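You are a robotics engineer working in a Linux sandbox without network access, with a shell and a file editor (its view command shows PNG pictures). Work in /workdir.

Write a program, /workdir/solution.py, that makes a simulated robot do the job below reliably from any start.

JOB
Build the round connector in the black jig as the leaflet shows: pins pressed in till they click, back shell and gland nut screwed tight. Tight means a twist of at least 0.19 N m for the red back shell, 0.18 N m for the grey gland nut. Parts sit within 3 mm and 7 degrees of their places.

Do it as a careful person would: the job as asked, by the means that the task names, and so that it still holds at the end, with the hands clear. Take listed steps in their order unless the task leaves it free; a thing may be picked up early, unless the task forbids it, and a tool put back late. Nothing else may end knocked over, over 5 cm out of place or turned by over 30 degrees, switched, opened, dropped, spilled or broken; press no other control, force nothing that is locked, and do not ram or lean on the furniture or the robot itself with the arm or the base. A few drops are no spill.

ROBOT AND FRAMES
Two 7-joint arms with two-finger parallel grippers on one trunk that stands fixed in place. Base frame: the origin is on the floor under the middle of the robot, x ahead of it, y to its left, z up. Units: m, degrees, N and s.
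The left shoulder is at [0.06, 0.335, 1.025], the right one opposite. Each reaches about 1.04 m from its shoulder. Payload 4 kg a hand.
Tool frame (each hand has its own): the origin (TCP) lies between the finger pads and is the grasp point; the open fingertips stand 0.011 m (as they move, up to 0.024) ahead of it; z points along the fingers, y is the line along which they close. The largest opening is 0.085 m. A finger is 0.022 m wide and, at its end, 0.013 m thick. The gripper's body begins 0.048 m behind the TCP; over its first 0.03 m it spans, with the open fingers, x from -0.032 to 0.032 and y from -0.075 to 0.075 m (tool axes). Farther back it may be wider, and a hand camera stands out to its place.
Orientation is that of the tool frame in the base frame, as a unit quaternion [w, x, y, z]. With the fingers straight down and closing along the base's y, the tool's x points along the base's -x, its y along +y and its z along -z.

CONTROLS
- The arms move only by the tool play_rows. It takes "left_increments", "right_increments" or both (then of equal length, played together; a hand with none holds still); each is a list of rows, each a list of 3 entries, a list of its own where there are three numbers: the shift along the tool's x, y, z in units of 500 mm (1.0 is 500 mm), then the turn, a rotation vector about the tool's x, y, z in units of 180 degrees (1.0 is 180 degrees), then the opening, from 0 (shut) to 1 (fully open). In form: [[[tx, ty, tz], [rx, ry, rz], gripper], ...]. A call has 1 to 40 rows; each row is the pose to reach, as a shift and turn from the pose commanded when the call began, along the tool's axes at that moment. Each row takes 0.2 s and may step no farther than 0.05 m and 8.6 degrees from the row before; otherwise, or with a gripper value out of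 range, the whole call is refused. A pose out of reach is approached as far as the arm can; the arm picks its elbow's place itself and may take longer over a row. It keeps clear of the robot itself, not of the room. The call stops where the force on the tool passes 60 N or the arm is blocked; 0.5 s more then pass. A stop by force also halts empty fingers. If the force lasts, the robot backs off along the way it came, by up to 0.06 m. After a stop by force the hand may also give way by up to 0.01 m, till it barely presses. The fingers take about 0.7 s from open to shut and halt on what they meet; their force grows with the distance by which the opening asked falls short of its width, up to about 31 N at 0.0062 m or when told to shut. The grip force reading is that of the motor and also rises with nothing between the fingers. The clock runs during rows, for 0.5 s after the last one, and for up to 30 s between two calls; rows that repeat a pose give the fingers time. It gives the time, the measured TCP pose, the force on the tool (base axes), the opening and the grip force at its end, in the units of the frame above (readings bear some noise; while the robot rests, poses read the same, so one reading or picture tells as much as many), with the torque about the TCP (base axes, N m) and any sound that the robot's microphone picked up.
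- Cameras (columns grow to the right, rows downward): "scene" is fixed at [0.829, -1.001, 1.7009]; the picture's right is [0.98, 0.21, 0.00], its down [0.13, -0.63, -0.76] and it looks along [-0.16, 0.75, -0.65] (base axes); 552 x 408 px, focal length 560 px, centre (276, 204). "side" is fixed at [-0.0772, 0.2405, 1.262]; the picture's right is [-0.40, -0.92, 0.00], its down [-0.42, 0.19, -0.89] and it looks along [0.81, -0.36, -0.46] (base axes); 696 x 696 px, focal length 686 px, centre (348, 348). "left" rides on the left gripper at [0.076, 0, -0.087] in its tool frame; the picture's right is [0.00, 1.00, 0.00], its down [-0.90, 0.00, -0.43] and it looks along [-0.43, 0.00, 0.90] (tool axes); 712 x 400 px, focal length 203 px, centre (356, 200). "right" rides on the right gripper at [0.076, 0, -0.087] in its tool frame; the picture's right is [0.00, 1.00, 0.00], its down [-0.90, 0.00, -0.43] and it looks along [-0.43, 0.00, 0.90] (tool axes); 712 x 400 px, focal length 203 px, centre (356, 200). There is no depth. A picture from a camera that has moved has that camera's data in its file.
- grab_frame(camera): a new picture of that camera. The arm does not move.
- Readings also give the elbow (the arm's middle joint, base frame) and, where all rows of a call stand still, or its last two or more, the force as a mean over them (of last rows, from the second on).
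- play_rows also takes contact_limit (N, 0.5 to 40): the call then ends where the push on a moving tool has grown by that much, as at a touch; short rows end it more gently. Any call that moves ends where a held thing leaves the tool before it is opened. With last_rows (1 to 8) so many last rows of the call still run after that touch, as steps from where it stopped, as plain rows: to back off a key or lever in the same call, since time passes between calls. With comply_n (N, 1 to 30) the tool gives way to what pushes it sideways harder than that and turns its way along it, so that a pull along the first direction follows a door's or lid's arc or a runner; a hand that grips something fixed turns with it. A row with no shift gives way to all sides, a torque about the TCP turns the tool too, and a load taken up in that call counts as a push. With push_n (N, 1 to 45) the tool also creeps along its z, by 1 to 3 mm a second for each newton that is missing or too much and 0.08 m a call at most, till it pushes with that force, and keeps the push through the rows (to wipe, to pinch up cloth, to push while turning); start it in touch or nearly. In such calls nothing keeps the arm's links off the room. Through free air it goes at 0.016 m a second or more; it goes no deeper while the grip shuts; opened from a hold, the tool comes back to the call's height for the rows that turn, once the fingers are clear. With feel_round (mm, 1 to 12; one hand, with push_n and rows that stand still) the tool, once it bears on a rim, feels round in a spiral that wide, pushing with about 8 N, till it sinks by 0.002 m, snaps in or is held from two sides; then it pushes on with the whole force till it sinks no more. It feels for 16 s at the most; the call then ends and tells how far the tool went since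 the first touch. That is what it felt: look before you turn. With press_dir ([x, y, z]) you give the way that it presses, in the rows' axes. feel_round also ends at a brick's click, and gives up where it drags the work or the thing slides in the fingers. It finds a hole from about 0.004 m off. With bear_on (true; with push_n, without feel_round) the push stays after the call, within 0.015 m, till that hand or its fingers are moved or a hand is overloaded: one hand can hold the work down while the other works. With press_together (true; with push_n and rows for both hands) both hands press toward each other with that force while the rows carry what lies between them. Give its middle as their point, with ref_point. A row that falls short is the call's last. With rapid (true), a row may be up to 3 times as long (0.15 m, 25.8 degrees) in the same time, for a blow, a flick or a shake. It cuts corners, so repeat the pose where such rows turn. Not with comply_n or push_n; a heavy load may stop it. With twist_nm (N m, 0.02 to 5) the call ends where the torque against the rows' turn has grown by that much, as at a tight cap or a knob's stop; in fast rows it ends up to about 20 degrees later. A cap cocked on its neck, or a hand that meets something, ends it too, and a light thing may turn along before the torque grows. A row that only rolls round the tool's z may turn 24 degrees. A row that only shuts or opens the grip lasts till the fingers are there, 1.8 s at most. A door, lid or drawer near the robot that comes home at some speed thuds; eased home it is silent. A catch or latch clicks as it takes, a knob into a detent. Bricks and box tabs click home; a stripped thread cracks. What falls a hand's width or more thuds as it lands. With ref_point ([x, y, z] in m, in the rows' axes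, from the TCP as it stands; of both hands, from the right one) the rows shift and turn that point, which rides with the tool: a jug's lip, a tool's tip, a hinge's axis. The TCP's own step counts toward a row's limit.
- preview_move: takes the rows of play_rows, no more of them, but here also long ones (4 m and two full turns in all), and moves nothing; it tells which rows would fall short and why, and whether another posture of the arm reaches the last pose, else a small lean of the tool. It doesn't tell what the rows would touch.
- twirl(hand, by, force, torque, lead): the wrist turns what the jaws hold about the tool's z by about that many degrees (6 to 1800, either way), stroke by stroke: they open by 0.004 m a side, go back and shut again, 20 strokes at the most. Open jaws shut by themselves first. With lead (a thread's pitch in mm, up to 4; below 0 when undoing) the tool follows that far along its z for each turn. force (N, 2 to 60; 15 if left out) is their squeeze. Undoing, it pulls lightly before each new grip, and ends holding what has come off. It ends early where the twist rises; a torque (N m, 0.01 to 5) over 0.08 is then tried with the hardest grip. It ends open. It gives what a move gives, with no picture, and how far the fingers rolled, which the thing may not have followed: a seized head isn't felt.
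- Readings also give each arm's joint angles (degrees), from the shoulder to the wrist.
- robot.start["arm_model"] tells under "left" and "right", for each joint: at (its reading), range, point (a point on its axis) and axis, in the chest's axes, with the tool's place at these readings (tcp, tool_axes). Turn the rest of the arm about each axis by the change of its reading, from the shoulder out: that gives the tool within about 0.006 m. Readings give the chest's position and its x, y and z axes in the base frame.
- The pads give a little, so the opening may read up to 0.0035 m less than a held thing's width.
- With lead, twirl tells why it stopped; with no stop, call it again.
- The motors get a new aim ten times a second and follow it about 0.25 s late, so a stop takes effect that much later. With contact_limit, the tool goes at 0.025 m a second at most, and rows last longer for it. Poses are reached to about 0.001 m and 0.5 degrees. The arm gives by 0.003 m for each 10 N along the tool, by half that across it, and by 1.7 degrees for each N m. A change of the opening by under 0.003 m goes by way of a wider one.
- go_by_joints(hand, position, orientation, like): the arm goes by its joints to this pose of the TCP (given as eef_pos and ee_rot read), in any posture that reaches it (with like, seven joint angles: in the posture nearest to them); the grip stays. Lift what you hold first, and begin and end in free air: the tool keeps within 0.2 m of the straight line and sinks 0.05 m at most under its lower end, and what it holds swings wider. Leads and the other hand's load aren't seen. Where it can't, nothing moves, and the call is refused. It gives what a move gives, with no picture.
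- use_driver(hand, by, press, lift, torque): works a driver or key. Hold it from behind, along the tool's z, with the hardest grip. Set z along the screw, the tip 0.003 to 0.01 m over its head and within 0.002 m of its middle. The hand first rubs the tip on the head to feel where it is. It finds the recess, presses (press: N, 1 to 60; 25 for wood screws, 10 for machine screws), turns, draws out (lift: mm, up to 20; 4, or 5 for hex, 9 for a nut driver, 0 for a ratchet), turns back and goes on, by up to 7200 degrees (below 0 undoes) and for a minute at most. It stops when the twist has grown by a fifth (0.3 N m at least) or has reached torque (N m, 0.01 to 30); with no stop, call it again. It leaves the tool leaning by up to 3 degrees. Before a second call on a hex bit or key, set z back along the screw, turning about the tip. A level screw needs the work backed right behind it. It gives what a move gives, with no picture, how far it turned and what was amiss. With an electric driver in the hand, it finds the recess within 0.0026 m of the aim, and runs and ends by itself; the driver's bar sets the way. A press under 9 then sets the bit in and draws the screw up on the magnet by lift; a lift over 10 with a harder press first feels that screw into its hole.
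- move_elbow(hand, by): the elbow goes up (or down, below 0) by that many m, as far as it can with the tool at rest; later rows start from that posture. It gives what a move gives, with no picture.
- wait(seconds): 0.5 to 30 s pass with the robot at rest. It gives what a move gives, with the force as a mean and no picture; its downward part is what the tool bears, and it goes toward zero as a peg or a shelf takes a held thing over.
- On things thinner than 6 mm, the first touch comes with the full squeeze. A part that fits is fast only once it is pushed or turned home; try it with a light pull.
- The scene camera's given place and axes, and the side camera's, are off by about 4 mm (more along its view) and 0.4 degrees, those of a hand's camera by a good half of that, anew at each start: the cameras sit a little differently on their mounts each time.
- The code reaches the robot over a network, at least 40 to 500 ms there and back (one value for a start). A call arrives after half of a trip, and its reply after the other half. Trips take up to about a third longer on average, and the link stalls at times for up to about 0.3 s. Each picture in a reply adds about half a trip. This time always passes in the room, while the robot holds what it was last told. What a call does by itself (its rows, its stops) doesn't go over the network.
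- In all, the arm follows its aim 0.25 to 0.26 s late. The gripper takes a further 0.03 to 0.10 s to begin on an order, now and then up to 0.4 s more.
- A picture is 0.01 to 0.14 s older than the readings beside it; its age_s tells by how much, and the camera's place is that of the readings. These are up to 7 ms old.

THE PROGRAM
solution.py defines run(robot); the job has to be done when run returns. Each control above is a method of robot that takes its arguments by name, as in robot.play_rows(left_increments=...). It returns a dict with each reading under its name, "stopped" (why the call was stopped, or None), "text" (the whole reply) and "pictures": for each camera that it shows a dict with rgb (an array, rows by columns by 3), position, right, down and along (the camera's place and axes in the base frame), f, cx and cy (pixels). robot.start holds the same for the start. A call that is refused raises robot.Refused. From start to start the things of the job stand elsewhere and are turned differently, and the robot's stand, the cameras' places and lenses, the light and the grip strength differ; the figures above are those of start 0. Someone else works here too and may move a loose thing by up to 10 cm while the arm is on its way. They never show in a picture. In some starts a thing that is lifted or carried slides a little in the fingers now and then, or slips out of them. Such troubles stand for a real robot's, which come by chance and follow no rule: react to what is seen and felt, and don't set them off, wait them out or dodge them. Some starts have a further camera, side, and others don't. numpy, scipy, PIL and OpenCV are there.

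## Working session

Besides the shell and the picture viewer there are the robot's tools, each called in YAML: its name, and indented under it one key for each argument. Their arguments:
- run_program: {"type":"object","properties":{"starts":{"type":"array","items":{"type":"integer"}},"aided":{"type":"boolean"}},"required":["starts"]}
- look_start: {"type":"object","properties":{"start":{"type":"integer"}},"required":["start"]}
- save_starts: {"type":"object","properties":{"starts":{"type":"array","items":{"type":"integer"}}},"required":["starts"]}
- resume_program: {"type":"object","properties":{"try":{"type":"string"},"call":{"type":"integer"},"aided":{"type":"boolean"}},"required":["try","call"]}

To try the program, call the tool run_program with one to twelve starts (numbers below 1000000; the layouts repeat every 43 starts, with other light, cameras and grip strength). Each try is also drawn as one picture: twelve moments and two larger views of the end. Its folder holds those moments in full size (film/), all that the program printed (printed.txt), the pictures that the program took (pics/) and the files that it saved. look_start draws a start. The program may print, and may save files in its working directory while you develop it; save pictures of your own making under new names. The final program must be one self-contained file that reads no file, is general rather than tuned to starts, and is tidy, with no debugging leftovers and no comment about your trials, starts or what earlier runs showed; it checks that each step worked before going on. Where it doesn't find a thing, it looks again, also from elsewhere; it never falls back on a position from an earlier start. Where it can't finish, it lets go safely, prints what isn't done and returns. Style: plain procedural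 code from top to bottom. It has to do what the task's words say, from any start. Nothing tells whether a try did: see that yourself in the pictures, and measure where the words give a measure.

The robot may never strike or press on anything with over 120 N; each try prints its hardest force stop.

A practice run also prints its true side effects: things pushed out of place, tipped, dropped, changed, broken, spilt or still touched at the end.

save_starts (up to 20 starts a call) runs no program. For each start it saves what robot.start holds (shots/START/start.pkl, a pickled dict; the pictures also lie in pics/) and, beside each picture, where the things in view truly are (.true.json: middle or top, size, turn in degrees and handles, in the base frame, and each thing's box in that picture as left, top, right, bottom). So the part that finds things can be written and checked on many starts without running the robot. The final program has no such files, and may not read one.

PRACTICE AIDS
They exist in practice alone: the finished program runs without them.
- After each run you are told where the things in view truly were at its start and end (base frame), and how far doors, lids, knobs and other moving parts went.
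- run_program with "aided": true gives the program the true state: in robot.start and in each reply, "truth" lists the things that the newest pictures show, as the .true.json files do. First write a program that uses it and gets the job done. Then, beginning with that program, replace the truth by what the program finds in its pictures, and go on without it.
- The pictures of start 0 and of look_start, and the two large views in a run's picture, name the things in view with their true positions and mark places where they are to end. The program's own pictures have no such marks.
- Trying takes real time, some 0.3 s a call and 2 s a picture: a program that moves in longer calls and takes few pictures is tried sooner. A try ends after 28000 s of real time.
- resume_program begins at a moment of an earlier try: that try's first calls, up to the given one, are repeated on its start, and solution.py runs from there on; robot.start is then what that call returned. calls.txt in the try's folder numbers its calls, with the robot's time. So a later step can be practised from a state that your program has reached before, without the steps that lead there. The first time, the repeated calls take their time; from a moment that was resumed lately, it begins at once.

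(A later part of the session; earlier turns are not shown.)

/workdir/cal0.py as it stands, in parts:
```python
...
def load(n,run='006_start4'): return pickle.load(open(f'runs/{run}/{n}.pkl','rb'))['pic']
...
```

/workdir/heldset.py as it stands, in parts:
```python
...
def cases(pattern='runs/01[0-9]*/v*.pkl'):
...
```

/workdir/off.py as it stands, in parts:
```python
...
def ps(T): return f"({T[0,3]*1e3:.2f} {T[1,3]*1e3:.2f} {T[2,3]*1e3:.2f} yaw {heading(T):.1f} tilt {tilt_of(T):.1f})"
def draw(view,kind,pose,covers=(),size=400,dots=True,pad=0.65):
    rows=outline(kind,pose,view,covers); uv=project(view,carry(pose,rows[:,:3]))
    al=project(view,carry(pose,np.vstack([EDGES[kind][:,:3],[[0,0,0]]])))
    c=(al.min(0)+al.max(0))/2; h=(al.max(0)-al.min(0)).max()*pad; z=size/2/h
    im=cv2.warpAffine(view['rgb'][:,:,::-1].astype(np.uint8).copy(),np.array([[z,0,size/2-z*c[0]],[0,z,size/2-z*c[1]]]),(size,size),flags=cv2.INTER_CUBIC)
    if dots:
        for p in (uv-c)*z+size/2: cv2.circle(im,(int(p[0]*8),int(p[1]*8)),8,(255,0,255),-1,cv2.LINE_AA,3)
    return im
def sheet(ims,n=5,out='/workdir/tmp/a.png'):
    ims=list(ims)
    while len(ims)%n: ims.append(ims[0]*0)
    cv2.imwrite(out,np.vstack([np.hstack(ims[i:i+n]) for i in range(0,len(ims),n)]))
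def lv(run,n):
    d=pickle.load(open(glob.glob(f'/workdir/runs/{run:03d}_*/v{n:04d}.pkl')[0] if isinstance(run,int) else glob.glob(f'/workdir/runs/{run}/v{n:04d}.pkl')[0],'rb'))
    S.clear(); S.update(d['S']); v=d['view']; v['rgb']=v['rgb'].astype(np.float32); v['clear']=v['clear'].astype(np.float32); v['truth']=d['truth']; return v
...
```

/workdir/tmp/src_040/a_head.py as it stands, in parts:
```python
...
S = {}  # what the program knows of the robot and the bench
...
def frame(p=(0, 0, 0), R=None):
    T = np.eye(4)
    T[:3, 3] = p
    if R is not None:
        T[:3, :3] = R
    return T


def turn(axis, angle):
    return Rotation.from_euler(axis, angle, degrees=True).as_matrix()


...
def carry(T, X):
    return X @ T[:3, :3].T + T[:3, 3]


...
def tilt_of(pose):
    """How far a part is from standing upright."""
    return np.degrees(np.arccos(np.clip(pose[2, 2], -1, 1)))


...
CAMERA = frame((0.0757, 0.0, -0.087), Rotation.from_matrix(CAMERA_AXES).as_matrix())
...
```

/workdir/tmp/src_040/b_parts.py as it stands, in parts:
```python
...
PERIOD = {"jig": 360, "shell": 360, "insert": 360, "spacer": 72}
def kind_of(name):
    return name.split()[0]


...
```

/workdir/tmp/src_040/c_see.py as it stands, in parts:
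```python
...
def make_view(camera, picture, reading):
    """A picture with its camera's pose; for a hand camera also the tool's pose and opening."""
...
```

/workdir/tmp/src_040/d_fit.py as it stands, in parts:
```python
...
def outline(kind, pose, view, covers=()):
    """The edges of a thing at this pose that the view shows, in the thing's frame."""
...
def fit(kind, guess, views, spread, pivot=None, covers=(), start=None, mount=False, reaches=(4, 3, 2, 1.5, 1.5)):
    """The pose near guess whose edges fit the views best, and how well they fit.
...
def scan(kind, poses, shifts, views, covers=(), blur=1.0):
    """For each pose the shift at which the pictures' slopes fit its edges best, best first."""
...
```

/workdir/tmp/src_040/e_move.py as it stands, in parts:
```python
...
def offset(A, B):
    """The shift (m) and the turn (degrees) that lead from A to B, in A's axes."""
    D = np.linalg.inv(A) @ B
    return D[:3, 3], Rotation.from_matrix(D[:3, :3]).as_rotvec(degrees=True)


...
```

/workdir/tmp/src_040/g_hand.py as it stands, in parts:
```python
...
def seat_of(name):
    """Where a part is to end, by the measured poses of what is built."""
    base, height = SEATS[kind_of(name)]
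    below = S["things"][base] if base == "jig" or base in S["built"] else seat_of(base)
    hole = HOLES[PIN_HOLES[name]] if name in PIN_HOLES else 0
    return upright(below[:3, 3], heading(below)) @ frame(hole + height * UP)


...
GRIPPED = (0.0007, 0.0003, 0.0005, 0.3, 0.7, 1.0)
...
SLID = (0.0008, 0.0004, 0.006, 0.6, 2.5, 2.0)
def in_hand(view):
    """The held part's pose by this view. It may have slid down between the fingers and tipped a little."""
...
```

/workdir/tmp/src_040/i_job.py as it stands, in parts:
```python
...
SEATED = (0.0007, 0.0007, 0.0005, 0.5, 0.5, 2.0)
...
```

run_program:
  starts: [3017]
  aided: true

```text
start 3017: the program ran to its end; ended at 222 s after 111 calls; force stops 0; side effects: none; picture: runs/041_start3017/film.png
truly, at the start (base frame, m): flanged shell middle [0.469, 0.123, 0.759], turned -118.0 degrees; orange insert middle [0.563, -0.087, 0.753], turned -46.0 degrees; white pin spacer middle [0.521, -0.033, 0.746], turned 123.0 degrees; black rubber seal middle [0.6, 0.203, 0.751], turned 109.0 degrees; yellow clamp ring middle [0.67, 0.1, 0.746], turned 89.0 degrees; green earth pin middle [0.554, 0.168, 0.777], turned -47.0 degrees; brass pin middle [0.507, 0.217, 0.778], turned -47.0 degrees; brass pin middle [0.53, 0.192, 0.778], turned -47.0 degrees; brass pin middle [0.577, 0.143, 0.778], turned -47.0 degrees; brass pin middle [0.6, 0.118, 0.778], turned -47.0 degrees; red back shell middle [0.739, -0.197, 0.778], turned -41.0 degrees; grey gland nut middle [0.681, -0.095, 0.753], turned -60.0 degrees; pin rack middle [0.554, 0.168, 0.765], turned -47.0 degrees; leaflet middle [0.785, 0.229, 0.873], turned -44.0 degrees; door lever middle [0.573, 0.731, 1.021], turned to -0.0 degrees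 (shut 0.0, open 40.0)
truly, at the end (base frame, m): flanged shell middle [0.644, 0.007, 0.763], turned -45.0 degrees; orange insert middle [0.645, 0.008, 0.783], turned -44.0 degrees; white pin spacer middle [0.521, -0.033, 0.746], turned 123.0 degrees; black rubber seal middle [0.6, 0.203, 0.751], turned 109.0 degrees; yellow clamp ring middle [0.67, 0.1, 0.746], turned 89.0 degrees; green earth pin middle [0.654, 0.017, 0.783], turned -4.0 degrees; brass pin middle [0.507, 0.217, 0.778], turned -47.0 degrees; brass pin middle [0.53, 0.192, 0.778], turned -47.0 degrees; brass pin middle [0.577, 0.143, 0.778], turned -47.0 degrees; brass pin middle [0.637, 0.019, 0.785], turned -111.0 degrees; red back shell middle [0.739, -0.197, 0.778], turned -41.0 degrees; grey gland nut middle [0.681, -0.095, 0.753], turned -60.0 degrees; door lever middle [0.573, 0.731, 1.021], turned to -0.0 degrees (shut 0.0, open 40.0); door middle [0.369, 0.935, 0.999], turned to 0.0 degrees (shut 0.0, open 100.0)
truly, parts that move: door lever turns from 0 (shut) to 40 (open) degrees: -0 at the start, -0 to -0 on the way, -0 at the end; door turns from 0 (shut) to 100 (open) degrees: 0 at the start, 0 to 0 on the way, 0 at the end
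{'push': "{'push_n': 8} z839.5"} [-1.5, 1.0, 6.4] w 0.0001
The connector is built.
=============================================================================================================================================================================================================================================================================================================================================================================================================================================================================================================================================================================================================================================================================================================================================================================================================================================================================================================================================================================================================================================================================================================================================================================================================================================================================================================================================================================================================================================================================================================================================================================================================================================================================================================================================================================================================================================================================================================================================================================================================================================================================================================================================================================================================================================================================================================================================================================================================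=================================================================================== built 4 t 222.3
```

```bash
cd /workdir && cut -c1-180 runs/041_start3017/printed.txt | sed -n '/checkpoint earth/,$p'; ls runs/041_start3017/*.pkl runs/041_start3017/pics | tr '\n' ' '; cat runs/040_start3017/pics/131_left.json; sed -n '/^def make_view/,/^def [a-z_]*(/p' src/c_see.py;  sed -n '1,75p' src/c_see.py
```

```text
[61 139s] checkpoint earth
[61 139s] choose earth left (551.2 168.7 822.2 y180.0 t180.0) False
[63 143s] look_for earth True (552.9 167.5 743.8 y134.0 t0.0) q 0.64
[63 143s]        ERR [-1.1 -0.5 -0.2] tilt 0 dyaw 0.0
[63 143s] rack (552.9 167.5 739.8 y134.0 t0.0) [{'centre': [0.554, 0.168, 0.765], 'yaw': -47.0, 'tilt': 0, 'foot_top_z': [0.74, 0.79]}]
[63 143s] choose earth left (552.9 167.5 822.2 y180.0 t180.0) False
[68 152s] picked earth [-0.42  0.   78.44] axis [ 0.11 -0.  ]
[69 152s] held earth q 0.74 [ 0.36 -0.17 78.5 ] axis [-0.28  0.13] w 0.0111
[69 152s]        ERR [-0.7  0.2 -0.1] tilt 0 dyaw -0.0
[71 157s] held earth q 0.77 [ 0.36 -0.31 78.49] axis [-0.33  0.18] w 0.0111
[71 157s]        ERR [-0.5 -0.6 -0.6] tilt 0 dyaw -0.0
[77 166s] set_in earth [ 0.03  0.09 13.84]
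[83 174s] play_rows {'stopped': 'TOUCH z840.0', 'heard': 'snap'} [-0.6, 0.2, 1.1] w 0.0
[83 174s] touch earth proud 0.6
[84 176s] play_rows {'push': "{'push_n': 8} z839.8"} [-3.1, 1.4, 7.1] w 0.0
[85 177s] checkpoint brass 1
[85 177s] choose brass 1 left (600.2 118.6 822.2 y180.0 t180.0) False
[87 181s] look_for brass 1 True (600.0 118.3 746.8 y134.0 t0.0) q 0.82
[87 181s]        ERR [0.  0.3 0.3] tilt 0 dyaw 0.0
[87 181s] rack (552.9 167.5 739.8 y133.7 t0.0) [{'centre': [0.554, 0.168, 0.765], 'yaw': -47.0, 'tilt': 0, 'foot_top_z': [0.74, 0.79]}]
[87 181s] choose brass 1 left (600.0 118.3 822.2 y180.0 t180.0) False
[95 194s] picked brass 1 [ 0.82  0.22 74.73] axis [-0.23 -0.23]
[96 194s] held brass 1 q 0.88 [ 0.19  0.22 74.69] axis [ 0.04 -0.26] w 0.0099
[96 194s]        ERR [-1.1 -0.3 -0.3] tilt 0 dyaw 0.0
[98 198s] held brass 1 q 0.72 [ 0.1   0.24 74.84] axis [ 0.38 -0.27] w 0.0099
[98 198s]        ERR [ 0.   0.2 -0.5] tilt 0 dyaw 0.0
[102 205s] set_in brass 1 [-0.29  0.01 15.  ]
[106 211s] play_rows {'stopped': 'TOUCH z839.8', 'heard': 'snap'} [0.7, 0.5, -0.5] w 0.0001
[106 211s] touch brass 1 proud -0.1
[107 213s] play_rows {'push': "{'push_n': 8} z839.5"} [-1.5, 1.0, 6.4] w 0.0001
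The connector is built.
====================================================================================================================================================================================
runs/041_start3017/state_0015_shell.pkl runs/041_start3017/state_0040_insert.pkl runs/041_start3017/state_0061_earth.pkl runs/041_start3017/state_0085_brass1.pkl runs/041_start3017/v0003.pkl runs/041_start3017/v0005.pkl runs/041_start3017/v0007.pkl runs/041_start3017/v0009.pkl runs/041_start3017/v0011.pkl runs/041_start3017/v0017.pkl runs/041_start3017/v0019.pkl runs/041_start3017/v0028.pkl runs/041_start3017/v0030.pkl runs/041_start3017/v0040.pkl runs/041_start3017/v0042.pkl runs/041_start3017/v0044.pkl runs/041_start3017/v0049.pkl runs/041_start3017/v0051.pkl runs/041_start3017/v0061.pkl runs/041_start3017/v0063.pkl runs/041_start3017/v0069.pkl runs/041_start3017/v0071.pkl runs/041_start3017/v0087.pkl runs/041_start3017/v0096.pkl runs/041_start3017/v0098.pkl  runs/041_start3017/pics: 000_left.json 000_left.png 000_right.json 000_right.png 000_scene.json 000_scene.png 000_side.json 000_side.png 004_left.json 004_left.png 007_left.json 007_left.png 009_left.json 009_left.png 012_left.json 012_left.png 015_left.json 015_left.png 023_left.json 023_left.png 026_left.json 026_left.png 037_left.json 037_left.png 040_left.json 040_left.png 052_left.json 052_left.png 055_left.json 055_left.png 057_left.json 057_left.png 063_left.json 063_left.png 066_left.json 066_left.png 077_left.json 077_left.png 080_left.json 080_left.png 087_left.json 087_left.png 089_left.json 089_left.png 108_left.json 108_left.png 118_left.json 118_left.png 120_left.json 120_left.png {"position": [0.6806, -0.0515, 0.9722], "right": [-0.8583, -0.5131, 0.0005], "down": [-0.4449, 0.7448, 0.4974], "along":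 [-0.2556, 0.4267, -0.8675], "f": 203.3, "cx": 356.0, "cy": 200.0, "age_s": 0.05}def make_view(camera, picture, reading):
    """A picture with its camera's pose; for a hand camera also the tool's pose and opening."""
    axes = np.array([picture["right"], picture["down"], picture["along"]], float).T
    pose = frame(picture["position"], Rotation.from_matrix(axes).as_matrix())
    view = {"camera": camera, "rgb": np.asarray(picture["rgb"], np.float32)[..., :3], "pose": pose,
            "f": picture["f"], "centre": np.array([picture["cx"], picture["cy"]]) - 0.5}
    view["clear"] = np.ones(view["rgb"].shape[:2], np.float32)
    if camera in HANDS:
        seen = (pose @ np.linalg.inv(CAMERA))[:3, 3] - np.array(reading[camera + "_eef_pos"])
        S["offsets"][camera].append(seen)
        view["pose"] = shifted(pose, -np.median(S["offsets"][camera], axis=0))
        view["tool"] = view["pose"] @ np.linalg.inv(CAMERA)
        mask_hand(view, reading[camera + "_width"])
    return view


def camera_pose(view, mount=None):
# ---------------------------------------------------------------- pictures

def make_view(camera, picture, reading):
    """A picture with its camera's pose; for a hand camera also the tool's pose and opening."""
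    axes = np.array([picture["right"], picture["down"], picture["along"]], float).T
    pose = frame(picture["position"], Rotation.from_matrix(axes).as_matrix())
    view = {"camera": camera, "rgb": np.asarray(picture["rgb"], np.float32)[..., :3], "pose": pose,
            "f": picture["f"], "centre": np.array([picture["cx"], picture["cy"]]) - 0.5}
    view["clear"] = np.ones(view["rgb"].shape[:2], np.float32)
    if camera in HANDS:
        seen = (pose @ np.linalg.inv(CAMERA))[:3, 3] - np.array(reading[camera + "_eef_pos"])
        S["offsets"][camera].append(seen)
        view["pose"] = shifted(pose, -np.median(S["offsets"][camera], axis=0))
        view["tool"] = view["pose"] @ np.linalg.inv(CAMERA)
        mask_hand(view, reading[camera + "_width"])
    return view


def camera_pose(view, mount=None):
    if view["camera"] not in HANDS:
        return view["pose"]
    return nudged(view["pose"], S["mount"][view["camera"]] if mount is None else mount)


def project(view, X, mount=None):
    """Pixels of base points; those behind the camera land far outside."""
    T = camera_pose(view, mount)
    q = (X - T[:3, 3]) @ T[:3, :3]
    return q[..., :2] / np.maximum(q[..., 2:], 1e-4) * view["f"] + view["centre"]


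def sample(image, uv):
    uv = np.clip(uv, -9, 2000).astype(np.float32)
    flat = uv.reshape(-1, 1, 2) if uv.ndim != 3 else uv
    out = cv2.remap(image, flat[..., 0], flat[..., 1], cv2.INTER_LINEAR)
    return out.reshape(uv.shape[:-1] + image.shape[2:])


def mask_hand(view, width):
    """Blank the pixels that show the hand itself."""
    tip, y = fingertip(width), width / 2
    for side in (1, -1):
        for box in (((-0.012, 0.012), (y, y + 0.017), (tip - 0.040, tip + 0.001)),
                    ((-0.020, 0.020), (y, y + 0.036), (tip - 0.058, tip - 0.034)),
                    ((-0.022, 0.022), (0.0, 0.080), (-0.080, -0.046)),
                    ((-0.018, 0.018), (y + 0.02, 0.080), (-0.080, tip - 0.036))):
            corners = box_corners(*box) * (1, side, 1)
            uv = np.round(project(view, carry(view["tool"], corners))).astype(np.int32)
            cv2.fillConvexPoly(view["clear"], cv2.convexHull(uv), 0.0)


# ---------------------------------------------------------------- finding things by colour

def ramp(x, low, high):
    return np.clip((x - low) / (high - low), 0, 1)


def colour_maps(view):
    """How well each pixel fits each colour, judged against the blue of the bench."""
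    if "maps" not in view:
        log = np.log(view["rgb"] + 4)
        blue = (log[..., 2] - log[..., 0] > 0.3) & (log[..., 2] - log[..., 1] > 0.08) & (log[..., 2] > 4.3)
        if blue.mean() < 0.005:
            view["clear"] = view["clear"] * 0
            blue[:] = True
        log = log - np.median(log[blue], axis=0)
        g, a, b = log[..., 1], log[..., 0] - log[..., 1], log[..., 2] - log[..., 1]
        view["maps"] = {
            "bench": ramp(a - b, 0.2, 0.1) * ramp(g, -0.9, -0.6),
            "black": ramp(g, -0.5, -0.8) * ramp(np.abs(a - 0.15), 0.45, 0.3) * ramp(b, -0.6, -0.4),
            "orange": ramp(a, 0.5, 0.7) * ramp(b, -0.35, -0.5),
            "red": ramp(a, 0.5, 0.75) * ramp(b, -0.45, -0.3),
            "yellow": ramp(b, -0.35, -0.6) * ramp(a, 0.05, 0.2) * ramp(a, 0.7, 0.55),
            "green": ramp(a, -0.1, -0.35) * ramp(b, -0.3, -0.5),
            "white": ramp(g, 0.1, 0.25) * ramp(a - b, 0.26, 0.36) * ramp(a - b, 0.75, 0.6),
```

```bash
cd /workdir && cat > t20.py <<'E'
from off import *
import json
def pv(run,n,cam,w):
    j=json.load(open(f'runs/{run}/pics/{n:03d}_{cam}.json')); j['rgb']=cv2.imread(f'runs/{run}/pics/{n:03d}_{cam}.png')[:,:,::-1]
    axes=np.array([j['right'],j['down'],j['along']]).T
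    pose=frame(j['position'],Rotation.from_matrix(axes).as_matrix())
    off=np.median(S['offsets'][cam],axis=0)
    return make_view(cam,j,{cam+'_eef_pos':(pose@np.linalg.inv(CAMERA))[:3,3]-off,cam+'_width':w})
if __name__=='__main__':
    v=lv('041_start3017',96)
    ims=[]
    print(S['held']['pose'][:3,3]*1e3, seat_of('brass 1')[:3,3])
    for n in (128,131,143):
        v=pv('040_start3017',n,'left',0.0099)
        pose,q=in_hand(v); h=np.linalg.inv(v['tool'])@pose; S['held']['pose']=h
        print(n,q,h[:3,3]*1e3,np.degrees(h[:2,2]),ps(pose),ps(v['tool']))
        ims+= [draw(v,'brass',pose,dots=False,size=500),draw(v,'brass',pose,size=500)]
        if n>128:
            P,q=fit('insert',S['things']['insert'],[v],SEATED); print('insert',q,ps(P),ps(S['things']['insert']))
    sheet(ims[0::2]+ims[1::2],3)
E
python t20.py
```

```text
[ 0.82  0.22 74.73] [0.64 0.02 0.75]
128 0.8415506316319332 [ 5.3   0.06 82.24] [-4.53 -0.13] (603.98 117.76 794.61 yaw 119.0 tilt 4.3) (599.17 118.92 876.87 yaw 165.1 tilt 179.7)
131 0.5565871388582062 [ 5.57  0.07 82.39] [-4.47 -0.16] (637.76 18.88 809.05 yaw 74.7 tilt 0.2) (638.21 18.35 891.63 yaw 120.9 tilt 175.7)
insert 0.7731957092898373 (643.90 6.68 769.81 yaw -45.5 tilt 0.1) (643.60 6.32 769.76 yaw -45.0 tilt 0.0)
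143 0.390430953094736 [ 4.33  0.72 78.53] [-3.47 -0.52] (637.29 19.99 813.95 yaw 74.7 tilt 0.8) (638.53 19.11 892.59 yaw 120.9 tilt 175.8)
insert 0.7859777259088676 (643.89 7.21 769.87 yaw -46.0 tilt 0.2) (643.60 6.32 769.76 yaw -45.0 tilt 0.0)
```

View /workdir/tmp/a.png

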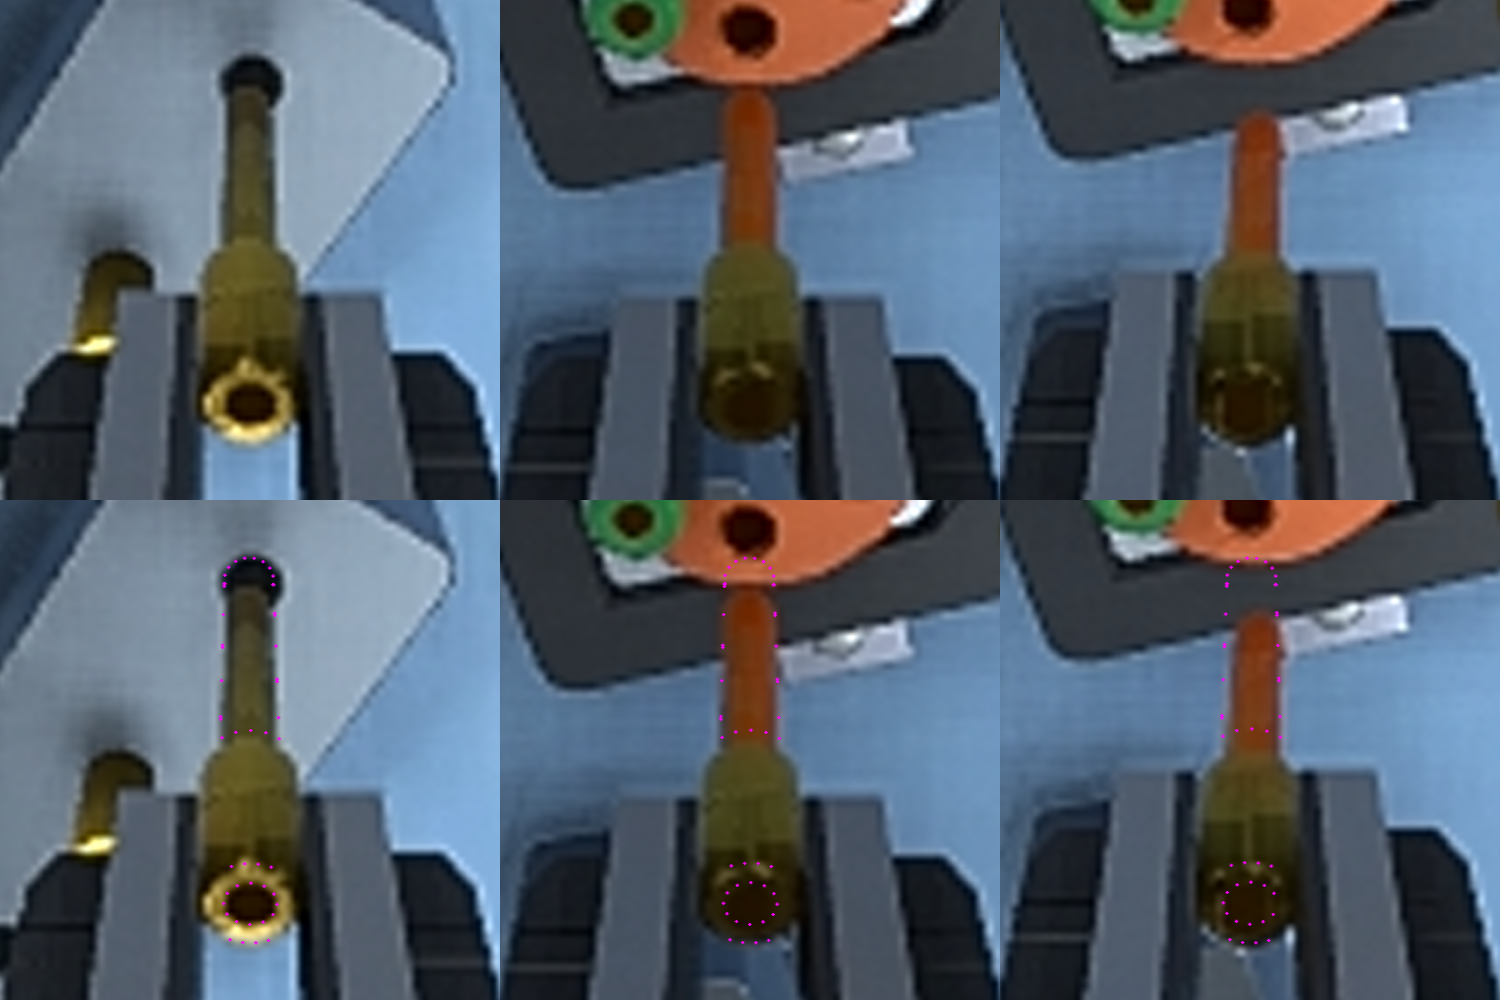

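```bash
cd /workdir && cat heldset.py; ls runs | sed 's/_.*//' | sort | uniq -c | tr '\n' ' '; du -sh runs; grep -h "\] held" runs/03[0-9]_*/printed.txt | awk '{k=$4; q=($5=="q")?$6:$7; n[k]++; if(q<0.45)a[k]++; if(q<0.55)b[k]++; if(q<0.65)c[k]++} END{for(k in n) print k,n[k],a[k]+0,b[k]+0,c[k]+0}'
```

```text
exec(open('off.py').read())
H={"shell": .038, "insert": .026, "earth": .066, "brass": .063, "spacer": .012, "back": .076, "seal": .022, "ring": .012, "nut": .0265}
def cases(pattern='runs/01[0-9]*/v*.pkl'):
    for f in sorted(glob.glob(pattern)):
        run,n=f.split('/')[1],int(f[-8:-4])
        v=lv(run,n)
        h=S.get('held')
        if not h or v['camera']!=h['hand'] or not v['truth']: continue
        k=kind_of(h['name']); pose=v['tool']@h['pose']
        c=carry(pose,np.array([0,.0018*(k=='insert'),H[k]/2]))
        t=min(v['truth'][k],key=lambda t:np.linalg.norm(c-t['centre']))
        if np.linalg.norm(c-t['centre'])>0.02: continue
        yield run,n,v,k,t
      1 004       1 005       1 006       1 007       1 008       1 009       1 010       1 011       1 012       1 013       1 014       6 015       1 016       3 017       1 018       1 019       1 020       1 021       6 022       4 023       1 024       4 025       1 026      12 027      12 028      10 029      10 030       1 031       4 032       4 033       4 034      12 035       6 036       6 037       1 038       3 039      12 040       1 041 13G	runs
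insert 110 0 0 3
spacer 65 0 1 2
nut 53 0 0 0
ring 58 0 0 2
back 66 1 7 36
shell 115 1 5 51
seal 63 0 6 31
earth 106 0 3 17
brass 310 3 8 43
```

```bash
cd /workdir && cat > t21.py <<'E'
from t20 import *
v=lv('041_start3017',96); held=S['held']; G=held['pose'].copy()
def rel(v,p): h=np.linalg.inv(v['tool'])@p; return np.round(h[:3,3]*1e3,1), np.round(np.degrees(h[:2,2]),1)
for n in (128,131,143):
    v=pv('040_start3017',n,'left',0.0099); kind='brass'
    guess, pivot = v["tool"] @ G, v["tool"] @ held["pivot"]
    spin = np.r_[np.ones(5), 0.001]
    pose, quality = fit(kind, guess, [v], held["spread"] * spin, pivot, reaches=(2.5, 2, 1.5))
    print(n,'tight',round(quality,2),rel(v,pose))
    tipped = [pivot @ frame(R=turn("y", tip)) @ np.linalg.inv(pivot) @ guess for tip in range(-12,13,2)]
    for start in scan(kind, tipped, np.outer(np.arange(-0.012, 0.0061, 0.0005), pivot[:3, 2]), [v])[:5]:
        slid, better = fit(kind, guess, [v], SLID * spin, pivot, start=start, reaches=(2.5, 2, 1.5))
        print('   ',rel(v,start),'->',round(better,2),rel(v,slid), len(outline(kind,slid,v)))
E
python t21.py
```

```text
128 tight 0.57 (array([ 0.3,  0.1, 74.6]), array([-0.1, -0.2]))
    (array([ 4.7,  0.3, 82.6]), array([-4.2, -0.2])) -> 0.84 (array([ 5.3,  0.1, 82.2]), array([-4.5, -0.1])) 50
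    (array([ 6.6,  0.3, 82.4]), array([-6.2, -0.2])) -> 0.84 (array([ 5.3,  0.1, 82.2]), array([-4.5, -0.1])) 50
    (array([ 0.9,  0.2, 81.7]), array([-0.2, -0.2])) -> 0.91 (array([ 1.3,  0.2, 82.1]), array([-0.7, -0.2])) 52
    (array([ 2.8,  0.3, 82.7]), array([-2.2, -0.2])) -> 0.84 (array([ 5.3,  0.1, 82.2]), array([-4.5, -0.1])) 50
    (array([-3. ,  0.2, 80.6]), array([ 3.8, -0.2])) -> 0.88 (array([ 0.8,  0.1, 82. ]), array([-0.2, -0.2])) 51
131 tight 0.4 (array([ 0.6,  0.1, 74.7]), array([-0.2, -0.2]))
    (array([-4.9,  0.2, 81.5]), array([ 5.8, -0.2])) -> 0.72 (array([ 0. ,  0.1, 82.8]), array([ 0.8, -0.3])) 54
    (array([-1.1,  0.3, 82.7]), array([ 1.8, -0.2])) -> 0.72 (array([ 0.5,  0.1, 82.8]), array([ 0.4, -0.3])) 54
    (array([ 0.9,  0.3, 83.2]), array([-0.2, -0.2])) -> 0.68 (array([ 1.8,  0.1, 82.9]), array([-0.9, -0.3])) 52
    (array([-6.9,  0.2, 80.7]), array([ 7.7, -0.2])) -> 0.71 (array([-0.1,  0.1, 82.8]), array([ 0.9, -0.3])) 54
    (array([ 2.8,  0.3, 82.7]), array([-2.2, -0.2])) -> 0.68 (array([ 1.8,  0.2, 82.9]), array([-0.9, -0.3])) 52
143 tight 0.37 (array([ 1.2,  0.6, 74.9]), array([-0.2, -0.4]))
    (array([-5. ,  0.2, 77.5]), array([ 5.8, -0.2])) -> 0.7 (array([-3.7,  1.3, 78.1]), array([ 4.4, -1. ])) 55
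    (array([-10.7,   0.2,  75.6]), array([11.7, -0.2])) -> 0.69 (array([-4. ,  1.2, 78.1]), array([ 4.6, -0.9])) 55
    (array([-8.8,  0.2, 76.4]), array([ 9.7, -0.2])) -> 0.69 (array([-3.7,  1.2, 78.1]), array([ 4.4, -0.9])) 55
    (array([-6.9,  0.2, 76.7]), array([ 7.7, -0.2])) -> 0.7 (array([-3.7,  1.3, 78.1]), array([ 4.3, -1. ])) 55
    (array([-3. ,  0.2, 74.6]), array([ 3.8, -0.2])) -> 0.6 (array([-2.2,  1.2, 75.1]), array([ 2.8, -0.9])) 52
```

```bash
cd /workdir && cat > t22.py <<'E'
import sys
exec(open('heldset.py').read())
old=in_hand
def new(view,tips,top,margin,anyway):
    held = S["held"]
    kind = kind_of(held["name"])
    guess, pivot = view["tool"] @ held["pose"], view["tool"] @ held["pivot"]
    spin = np.r_[np.ones(5), 1.0 if kind in PERIOD else 0.001]
    pose, quality = fit(kind, guess, [view], held["spread"] * spin, pivot, reaches=(2.5, 2, 1.5))
    tipped = [pivot @ frame(R=turn("y", tip)) @ np.linalg.inv(pivot) @ guess for tip in tips]
    fits=[fit(kind, guess, [view], SLID * spin, pivot, start=start, reaches=(2.5, 2, 1.5)) for start in scan(kind, tipped, np.outer(np.arange(-0.012, 0.0061, 0.0005), pivot[:3, 2]), [view])]
    return (pose,quality),fits,guess
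out=[]
for run,n,v,k,t in cases(sys.argv[1]):
    t0=time.time()
    a,fits,guess=new(v,range(-6,7,2),9,0,0)
    o=old(v)
    out.append(dict(run=run,n=n,k=k,t=t,tight=a,fits=fits,guess=guess,old=o,dt=time.time()-t0,spread=S['held']['spread']))
pickle.dump(out,open(sys.argv[2],'wb'))
print(len(out))
E
(timeout 570 python t22.py 'runs/02[7-9]*/v*.pkl' tmp/h1.pkl & timeout 570 python t22.py 'runs/03[0-9]*/v*.pkl' tmp/h2.pkl; wait)
```

```text
829
946
```

```bash
cd /workdir && cat > t23.py <<'E'
from off import *
H={"shell": .038, "insert": .026, "earth": .066, "brass": .063, "spacer": .012, "back": .076, "seal": .022, "ring": .012, "nut": .0265}
R=pickle.load(open('tmp/h1.pkl','rb'))+pickle.load(open('tmp/h2.pkl','rb'))
print(np.mean([r['dt'] for r in R]))
def err(r,p):
    c=carry(p,np.array([0,.0018*(r['k']=='insert'),H[r['k']]/2]))
    return np.linalg.norm(c-r['t']['centre'])*1e3, abs(tilt_of(p)-r['t']['tilt'])
def pick(r,margin,anyway,pen=0.0):
    pose,q=r['tight']
    c=[]
    for p,b in r['fits']:
        d,a=offset(r['guess'],p)
        moved = np.linalg.norm(d)>0.0015 if anyway==1 else abs(d[2])>0.0015 if anyway==0 else (abs(d[2])>0.0015 or np.linalg.norm(d)>0.0025)
        if moved: c.append((b-margin-pen*np.linalg.norm(a),p))
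    return max(c+[(q,pose)],key=lambda e:e[0])[1]
V={'old':lambda r:r['old'][0],'z.1':lambda r:pick(r,.1,0),'any.1':lambda r:pick(r,.1,1),'any.1p':lambda r:pick(r,.1,1,.01),'mix.1p':lambda r:pick(r,.1,2,.01),'any.07p':lambda r:pick(r,.07,1,.01),'any.15':lambda r:pick(r,.15,1,.01)}
for k in H:
    print(k, sum(r['k']==k for r in R))
    for name,f in V.items():
        E=np.array([err(r,f(r)) for r in R if r['k']==k])
        print('   %-8s pos mean %.2f >2: %d >3: %d max %.1f | tilt mean %.2f >2: %d >3: %d max %.1f'%(name,E[:,0].mean(),(E[:,0]>2).sum(),(E[:,0]>3).sum(),E[:,0].max(),E[:,1].mean(),(E[:,1]>2).sum(),(E[:,1]>3).sum(),E[:,1].max()))
E
python t23.py
```

```text
0.3706501213933381
shell 187
   old      pos mean 1.04 >2: 7 >3: 6 max 6.3 | tilt mean 0.43 >2: 4 >3: 4 max 6.7
   z.1      pos mean 1.02 >2: 6 >3: 5 max 6.0 | tilt mean 0.39 >2: 4 >3: 1 max 6.6
   any.1    pos mean 1.05 >2: 9 >3: 5 max 6.0 | tilt mean 0.43 >2: 6 >3: 1 max 6.6
   any.1p   pos mean 1.06 >2: 9 >3: 6 max 6.0 | tilt mean 0.44 >2: 5 >3: 2 max 6.7
   mix.1p   pos mean 1.05 >2: 8 >3: 6 max 6.0 | tilt mean 0.43 >2: 5 >3: 2 max 6.7
   any.07p  pos mean 1.08 >2: 12 >3: 6 max 6.0 | tilt mean 0.47 >2: 6 >3: 2 max 6.7
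   any.15   pos mean 1.04 >2: 8 >3: 5 max 6.0 | tilt mean 0.42 >2: 5 >3: 2 max 6.7
insert 178
   old      pos mean 0.73 >2: 3 >3: 3 max 4.5 | tilt mean 2.49 >2: 4 >3: 4 max 179.9
   z.1      pos mean 0.73 >2: 3 >3: 3 max 4.5 | tilt mean 2.49 >2: 4 >3: 4 max 179.9
   any.1    pos mean 0.73 >2: 3 >3: 3 max 4.5 | tilt mean 2.49 >2: 4 >3: 4 max 179.9
   any.1p   pos mean 0.73 >2: 3 >3: 3 max 4.5 | tilt mean 2.49 >2: 4 >3: 4 max 179.9
   mix.1p   pos mean 0.73 >2: 3 >3: 3 max 4.5 | tilt mean 2.49 >2: 4 >3: 4 max 179.9
   any.07p  pos mean 0.73 >2: 3 >3: 3 max 4.5 | tilt mean 2.49 >2: 4 >3: 4 max 179.9
   any.15   pos mean 0.74 >2: 4 >3: 3 max 4.5 | tilt mean 2.49 >2: 4 >3: 4 max 179.9
earth 170
   old      pos mean 0.96 >2: 13 >3: 1 max 3.4 | tilt mean 0.50 >2: 5 >3: 0 max 3.0
   z.1      pos mean 0.98 >2: 16 >3: 2 max 3.3 | tilt mean 0.49 >2: 4 >3: 0 max 2.9
   any.1    pos mean 0.99 >2: 17 >3: 2 max 3.3 | tilt mean 0.51 >2: 5 >3: 0 max 2.9
   any.1p   pos mean 0.97 >2: 15 >3: 2 max 3.4 | tilt mean 0.47 >2: 3 >3: 0 max 2.9
   mix.1p   pos mean 0.97 >2: 15 >3: 2 max 3.4 | tilt mean 0.47 >2: 3 >3: 0 max 2.9
   any.07p  pos mean 1.02 >2: 19 >3: 5 max 3.5 | tilt mean 0.49 >2: 4 >3: 0 max 2.9
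   any.15   pos mean 0.96 >2: 11 >3: 1 max 6.0 | tilt mean 0.48 >2: 4 >3: 1 max 3.7
brass 550
   old      pos mean 0.86 >2: 3 >3: 1 max 4.7 | tilt mean 0.40 >2: 4 >3: 4 max 4.3
   z.1      pos mean 0.86 >2: 4 >3: 1 max 4.7 | tilt mean 0.38 >2: 2 >3: 2 max 3.8
   any.1    pos mean 0.89 >2: 10 >3: 3 max 4.7 | tilt mean 0.42 >2: 5 >3: 4 max 5.8
   any.1p   pos mean 0.87 >2: 6 >3: 2 max 4.7 | tilt mean 0.40 >2: 3 >3: 2 max 5.8
   mix.1p   pos mean 0.86 >2: 5 >3: 2 max 4.7 | tilt mean 0.39 >2: 3 >3: 2 max 5.8
   any.07p  pos mean 0.89 >2: 8 >3: 2 max 4.7 | tilt mean 0.42 >2: 3 >3: 2 max 5.8
   any.15   pos mean 0.86 >2: 2 >3: 2 max 7.0 | tilt mean 0.37 >2: 1 >3: 1 max 3.5
spacer 139
   old      pos mean 0.84 >2: 7 >3: 7 max 4.6 | tilt mean 8.18 >2: 8 >3: 8 max 179.8
   z.1      pos mean 0.84 >2: 7 >3: 7 max 4.6 | tilt mean 8.18 >2: 8 >3: 8 max 179.8
   any.1    pos mean 0.85 >2: 8 >3: 7 max 4.6 | tilt mean 8.19 >2: 8 >3: 8 max 179.8
   any.1p   pos mean 0.85 >2: 8 >3: 7 max 4.6 | tilt mean 8.19 >2: 8 >3: 8 max 179.8
   mix.1p   pos mean 0.84 >2: 7 >3: 7 max 4.6 | tilt mean 8.18 >2: 8 >3: 8 max 179.8
   any.07p  pos mean 0.84 >2: 7 >3: 6 max 4.6 | tilt mean 8.19 >2: 8 >3: 8 max 179.8
   any.15   pos mean 0.85 >2: 8 >3: 7 max 4.6 | tilt mean 8.18 >2: 8 >3: 8 max 179.8
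back 147
   old      pos mean 0.72 >2: 3 >3: 2 max 5.3 | tilt mean 0.39 >2: 0 >3: 0 max 1.1
   z.1      pos mean 0.76 >2: 3 >3: 2 max 8.7 | tilt mean 0.47 >2: 2 >3: 2 max 6.9
   any.1    pos mean 0.76 >2: 3 >3: 2 max 8.7 | tilt mean 0.47 >2: 2 >3: 2 max 6.9
   any.1p   pos mean 0.76 >2: 3 >3: 2 max 8.7 | tilt mean 0.47 >2: 2 >3: 2 max 6.9
   mix.1p   pos mean 0.76 >2: 3 >3: 2 max 8.7 | tilt mean 0.47 >2: 2 >3: 2 max 6.9
   any.07p  pos mean 0.76 >2: 3 >3: 2 max 8.7 | tilt mean 0.47 >2: 2 >3: 2 max 6.9
   any.15   pos mean 0.76 >2: 3 >3: 2 max 8.7 | tilt mean 0.47 >2: 2 >3: 2 max 6.9
seal 137
   old      pos mean 0.91 >2: 1 >3: 0 max 2.4 | tilt mean 9.87 >2: 8 >3: 7 max 179.0
   z.1      pos mean 1.08 >2: 3 >3: 2 max 13.8 | tilt mean 9.92 >2: 10 >3: 9 max 179.0
   any.1    pos mean 1.08 >2: 3 >3: 2 max 13.8 | tilt mean 9.92 >2: 10 >3: 9 max 179.0
   any.1p   pos mean 1.08 >2: 3 >3: 2 max 13.8 | tilt mean 9.92 >2: 10 >3: 9 max 179.0
   mix.1p   pos mean 1.08 >2: 3 >3: 2 max 13.8 | tilt mean 9.92 >2: 10 >3: 9 max 179.0
   any.07p  pos mean 1.08 >2: 3 >3: 2 max 13.8 | tilt mean 9.92 >2: 10 >3: 9 max 179.0
   any.15   pos mean 1.08 >2: 3 >3: 2 max 13.8 | tilt mean 9.92 >2: 10 >3: 9 max 179.0
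ring 136
   old      pos mean 0.89 >2: 1 >3: 0 max 2.0 | tilt mean 8.18 >2: 6 >3: 6 max 179.7
   z.1      pos mean 0.89 >2: 1 >3: 0 max 2.0 | tilt mean 8.18 >2: 6 >3: 6 max 179.7
   any.1    pos mean 0.90 >2: 2 >3: 0 max 2.4 | tilt mean 8.18 >2: 6 >3: 6 max 179.7
   any.1p   pos mean 0.90 >2: 2 >3: 0 max 2.4 | tilt mean 8.18 >2: 6 >3: 6 max 179.7
   mix.1p   pos mean 0.89 >2: 1 >3: 0 max 2.0 | tilt mean 8.18 >2: 6 >3: 6 max 179.7
   any.07p  pos mean 0.90 >2: 2 >3: 0 max 2.4 | tilt mean 8.18 >2: 6 >3: 6 max 179.7
   any.15   pos mean 0.89 >2: 1 >3: 0 max 2.0 | tilt mean 8.18 >2: 6 >3: 6 max 179.7
nut 131
   old      pos mean 0.94 >2: 3 >3: 1 max 4.2 | tilt mean 0.28 >2: 0 >3: 0 max 1.7
   z.1      pos mean 0.94 >2: 3 >3: 1 max 3.8 | tilt mean 0.30 >2: 1 >3: 0 max 2.3
   any.1    pos mean 0.94 >2: 4 >3: 1 max 3.8 | tilt mean 0.30 >2: 1 >3: 0 max 2.3
   any.1p   pos mean 0.94 >2: 4 >3: 1 max 3.8 | tilt mean 0.29 >2: 0 >3: 0 max 1.7
   mix.1p   pos mean 0.94 >2: 3 >3: 1 max 3.8 | tilt mean 0.28 >2: 0 >3: 0 max 1.7
   any.07p  pos mean 0.98 >2: 5 >3: 2 max 3.8 | tilt mean 0.30 >2: 0 >3: 0 max 1.7
   any.15   pos mean 0.88 >2: 1 >3: 0 max 2.1 | tilt mean 0.25 >2: 0 >3: 0 max 1.5
```

```bash
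cd /workdir && cat > t24.py <<'E'
exec(open('t23.py').read().split('V={')[0])
for r in sorted(R,key=lambda r:(r['k'],r['run'],r['n'])):
    eo=err(r,r['old'][0]); en=err(r,pick(r,.1,2,.01))
    if r['t']['tilt']>170 or abs(tilt_of(r['guess'])-r['t']['tilt'])>60: continue
    if max(eo[0],en[0])>2.6 or max(eo[1],en[1])>2.8:
        def d(p): 
            s,a=offset(r['guess'],p); return '%.1f/%.1f/%.0f'%(s[2]*1e3,np.hypot(*s[:2])*1e3,np.linalg.norm(a))
        best=sorted(r['fits'],key=lambda f:-f[1])
        print(r['k'],r['run'],r['n'],'G' if r['spread']==GRIPPED else 'L','old %.1f %.1f q%.2f'%(*eo,r['old'][1]),'new %.1f %.1f'%en,'tight %.2f e%.1f'%(r['tight'][1],err(r,r['tight'][0])[0]),' '.join('[%.2f %s e%.1f]'%(f[1],d(f[0]),err(r,f[0])[0]) for f in best[:1]+[min(best,key=lambda f:err(r,f[0])[0])]))
E
python t24.py
```

```text
0.3706501213933381
back 027_start1 226 G old 5.2 1.1 q0.33 new 8.7 6.5 tight 0.19 e2.7 [0.51 8.8/4.8/7 e8.7] [0.22 -1.7/2.0/4 e3.4]
back 032_start1 844 G old 5.3 0.8 q0.32 new 8.1 6.9 tight 0.19 e2.0 [0.50 8.6/5.1/7 e8.1] [0.23 -1.7/2.2/4 e3.0]
brass 030_start36 217 G old 1.0 0.2 q0.40 new 2.7 5.8 tight 0.40 e1.0 [0.61 -0.7/5.9/6 e2.7] [0.44 -0.9/0.8/1 e1.5]
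brass 035_start2158 231 G old 1.9 4.3 q0.77 new 0.4 0.1 tight 0.37 e4.8 [0.81 -4.8/1.0/1 e0.4] [0.81 -4.8/1.0/1 e0.4]
brass 035_start2158 233 G old 2.0 3.5 q0.69 new 2.0 3.5 tight 0.69 e2.0 [0.78 0.2/4.9/4 e1.2] [0.78 0.2/4.9/4 e1.2]
brass 035_start2161 136 G old 1.6 4.2 q0.84 new 1.6 0.2 tight 0.49 e5.3 [0.88 -5.8/0.2/0 e1.6] [0.84 -5.8/4.3/4 e1.6]
brass 035_start2161 138 G old 2.4 3.8 q0.52 new 3.2 0.7 tight 0.52 e2.4 [0.78 -1.0/5.8/5 e3.2] [0.62 -1.0/2.0/2 e2.6]
brass 036_start2187 519 G old 4.7 1.3 q0.80 new 4.7 1.4 tight 0.65 e7.0 [0.80 -2.4/1.5/1 e4.7] [0.80 -2.4/1.5/1 e4.7]
earth 028_start19 80 G old 1.6 0.3 q0.60 new 3.3 0.9 tight 0.60 e1.6 [0.75 -2.5/1.0/1 e3.3] [0.67 -0.1/1.9/2 e1.2]
earth 028_start19 82 G old 2.7 1.0 q0.77 new 2.8 0.9 tight 0.65 e1.1 [0.77 -2.2/0.1/0 e2.8] [0.76 -2.0/0.1/0 e2.6]
earth 028_start22 80 G old 1.9 2.8 q0.70 new 1.9 2.8 tight 0.70 e1.9 [0.71 -0.3/0.9/1 e1.7] [0.71 -0.2/3.9/4 e0.6]
earth 034_start22 83 G old 1.8 2.9 q0.62 new 1.8 2.9 tight 0.62 e1.8 [0.71 2.1/3.2/3 e1.5] [0.63 1.3/3.7/4 e0.7]
earth 035_start2173 68 G old 1.2 3.0 q0.59 new 2.7 0.4 tight 0.47 e6.0 [0.62 -3.3/1.7/1 e2.7] [0.59 -4.8/4.2/4 e1.2]
earth 035_start2182 78 G old 2.8 0.4 q0.67 new 2.0 0.7 tight 0.56 e2.0 [0.67 -1.8/1.7/1 e2.8] [0.59 -2.0/6.3/6 e2.4]
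earth 035_start2185 123 G old 2.0 2.9 q0.72 new 1.4 0.5 tight 0.61 e1.4 [0.72 -1.9/4.3/4 e2.0] [0.64 0.5/2.2/2 e0.9]
earth 037_start2153 99 G old 3.4 1.2 q0.73 new 3.4 1.0 tight 0.60 e2.0 [0.73 -2.1/1.3/1 e3.3] [0.61 -2.1/4.4/4 e2.9]
insert 029_start30 141 G old 4.5 7.9 q0.53 new 4.5 7.9 tight 0.53 e4.5 [0.55 0.4/0.4/1 e4.2] [0.54 0.6/0.4/1 e4.0]
insert 029_start30 143 G old 4.1 6.8 q0.55 new 4.1 6.8 tight 0.55 e4.1 [0.56 -0.2/0.4/1 e4.3] [0.56 -0.2/0.4/1 e4.3]
insert 035_start2173 47 G old 3.1 0.1 q0.69 new 3.1 0.1 tight 0.69 e3.1 [0.77 -3.5/0.7/2 e0.5] [0.77 -3.5/0.7/2 e0.5]
nut 029_start32 474 G old 4.2 0.8 q0.70 new 3.8 1.4 tight 0.59 e0.8 [0.72 -3.3/1.0/1 e3.8] [0.62 -1.7/0.5/0 e2.2]
seal 029_start33 362 G old 0.7 1.9 q0.60 new 11.7 6.0 tight 0.60 e0.7 [0.84 -11.4/2.4/8 e11.7] [0.62 -0.2/0.5/0 e0.9]
seal 030_start6 378 G old 1.2 1.9 q0.63 new 13.8 5.9 tight 0.63 e1.2 [0.89 -12.9/2.2/8 e13.8] [0.62 -0.8/0.2/0 e1.8]
seal 030_start6 412 G old 1.4 2.9 q0.71 new 1.4 2.9 tight 0.71 e1.4 [0.72 0.2/0.3/0 e1.3] [0.72 0.2/0.3/0 e1.3]
shell 029_start30 72 G old 3.5 6.7 q0.48 new 3.5 6.7 tight 0.48 e3.5 [0.60 2.2/2.7/5 e1.0] [0.60 2.2/2.7/5 e1.0]
shell 029_start30 74 G old 3.5 6.6 q0.52 new 3.5 6.6 tight 0.52 e3.5 [0.60 1.1/2.3/4 e2.2] [0.53 1.1/2.4/4 e2.0]
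shell 032_start1 28 G old 3.0 0.8 q0.71 new 3.2 1.2 tight 0.58 e1.2 [0.75 -1.9/1.6/1 e3.2] [0.69 -1.8/1.1/1 e2.9]
shell 035_start2158 25 G old 4.0 1.3 q0.38 new 3.9 1.4 tight 0.27 e2.3 [0.39 -2.5/0.7/1 e3.9] [0.39 -2.5/0.7/1 e3.9]
shell 037_start2153 55 G old 0.8 0.2 q0.50 new 2.9 2.8 tight 0.50 e0.8 [0.69 -1.3/2.2/3 e2.9] [0.57 -2.1/2.2/2 e2.3]
shell 037_start2158 30 G old 6.3 3.2 q0.64 new 6.0 2.5 tight 0.43 e1.9 [0.68 -5.7/1.4/2 e6.0] [0.53 -5.7/1.0/2 e5.9]
shell 039_start2158 32 G old 6.0 3.8 q0.61 new 5.8 2.5 tight 0.40 e1.8 [0.70 -5.9/1.4/3 e5.8] [0.67 -5.5/1.4/1 e5.4]
spacer 027_start1 186 G old 3.0 0.1 q0.76 new 3.0 0.1 tight 0.46 e2.7 [0.76 -2.1/1.6/1 e3.0] [0.75 -2.1/1.6/1 e3.0]
spacer 029_start31 383 G old 3.7 0.4 q0.75 new 3.7 0.4 tight 0.75 e3.7 [0.84 -2.5/0.5/1 e1.6] [0.84 -2.5/0.5/1 e1.6]
spacer 030_start39 326 G old 4.1 6.0 q0.54 new 4.1 6.0 tight 0.54 e4.1 [0.74 0.3/0.5/4 e3.5] [0.74 0.3/0.5/4 e3.5]
spacer 030_start39 328 G old 4.4 4.8 q0.59 new 4.4 4.8 tight 0.59 e4.4 [0.71 0.0/0.5/3 e4.1] [0.71 0.0/0.5/3 e4.1]
spacer 032_start1 804 G old 3.6 0.5 q0.72 new 3.6 0.5 tight 0.40 e3.3 [0.72 -2.3/1.6/1 e3.6] [0.72 -2.2/1.5/1 e3.6]
spacer 035_start2152 205 G old 3.2 0.2 q0.74 new 3.2 0.2 tight 0.50 e1.4 [0.74 2.8/1.6/1 e3.2] [0.74 2.8/1.6/1 e3.2]
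spacer 035_start2158 323 G old 4.6 1.8 q0.72 new 4.6 1.8 tight 0.41 e3.7 [0.72 -3.1/1.2/2 e4.6] [0.70 -2.9/1.1/2 e4.5]
```

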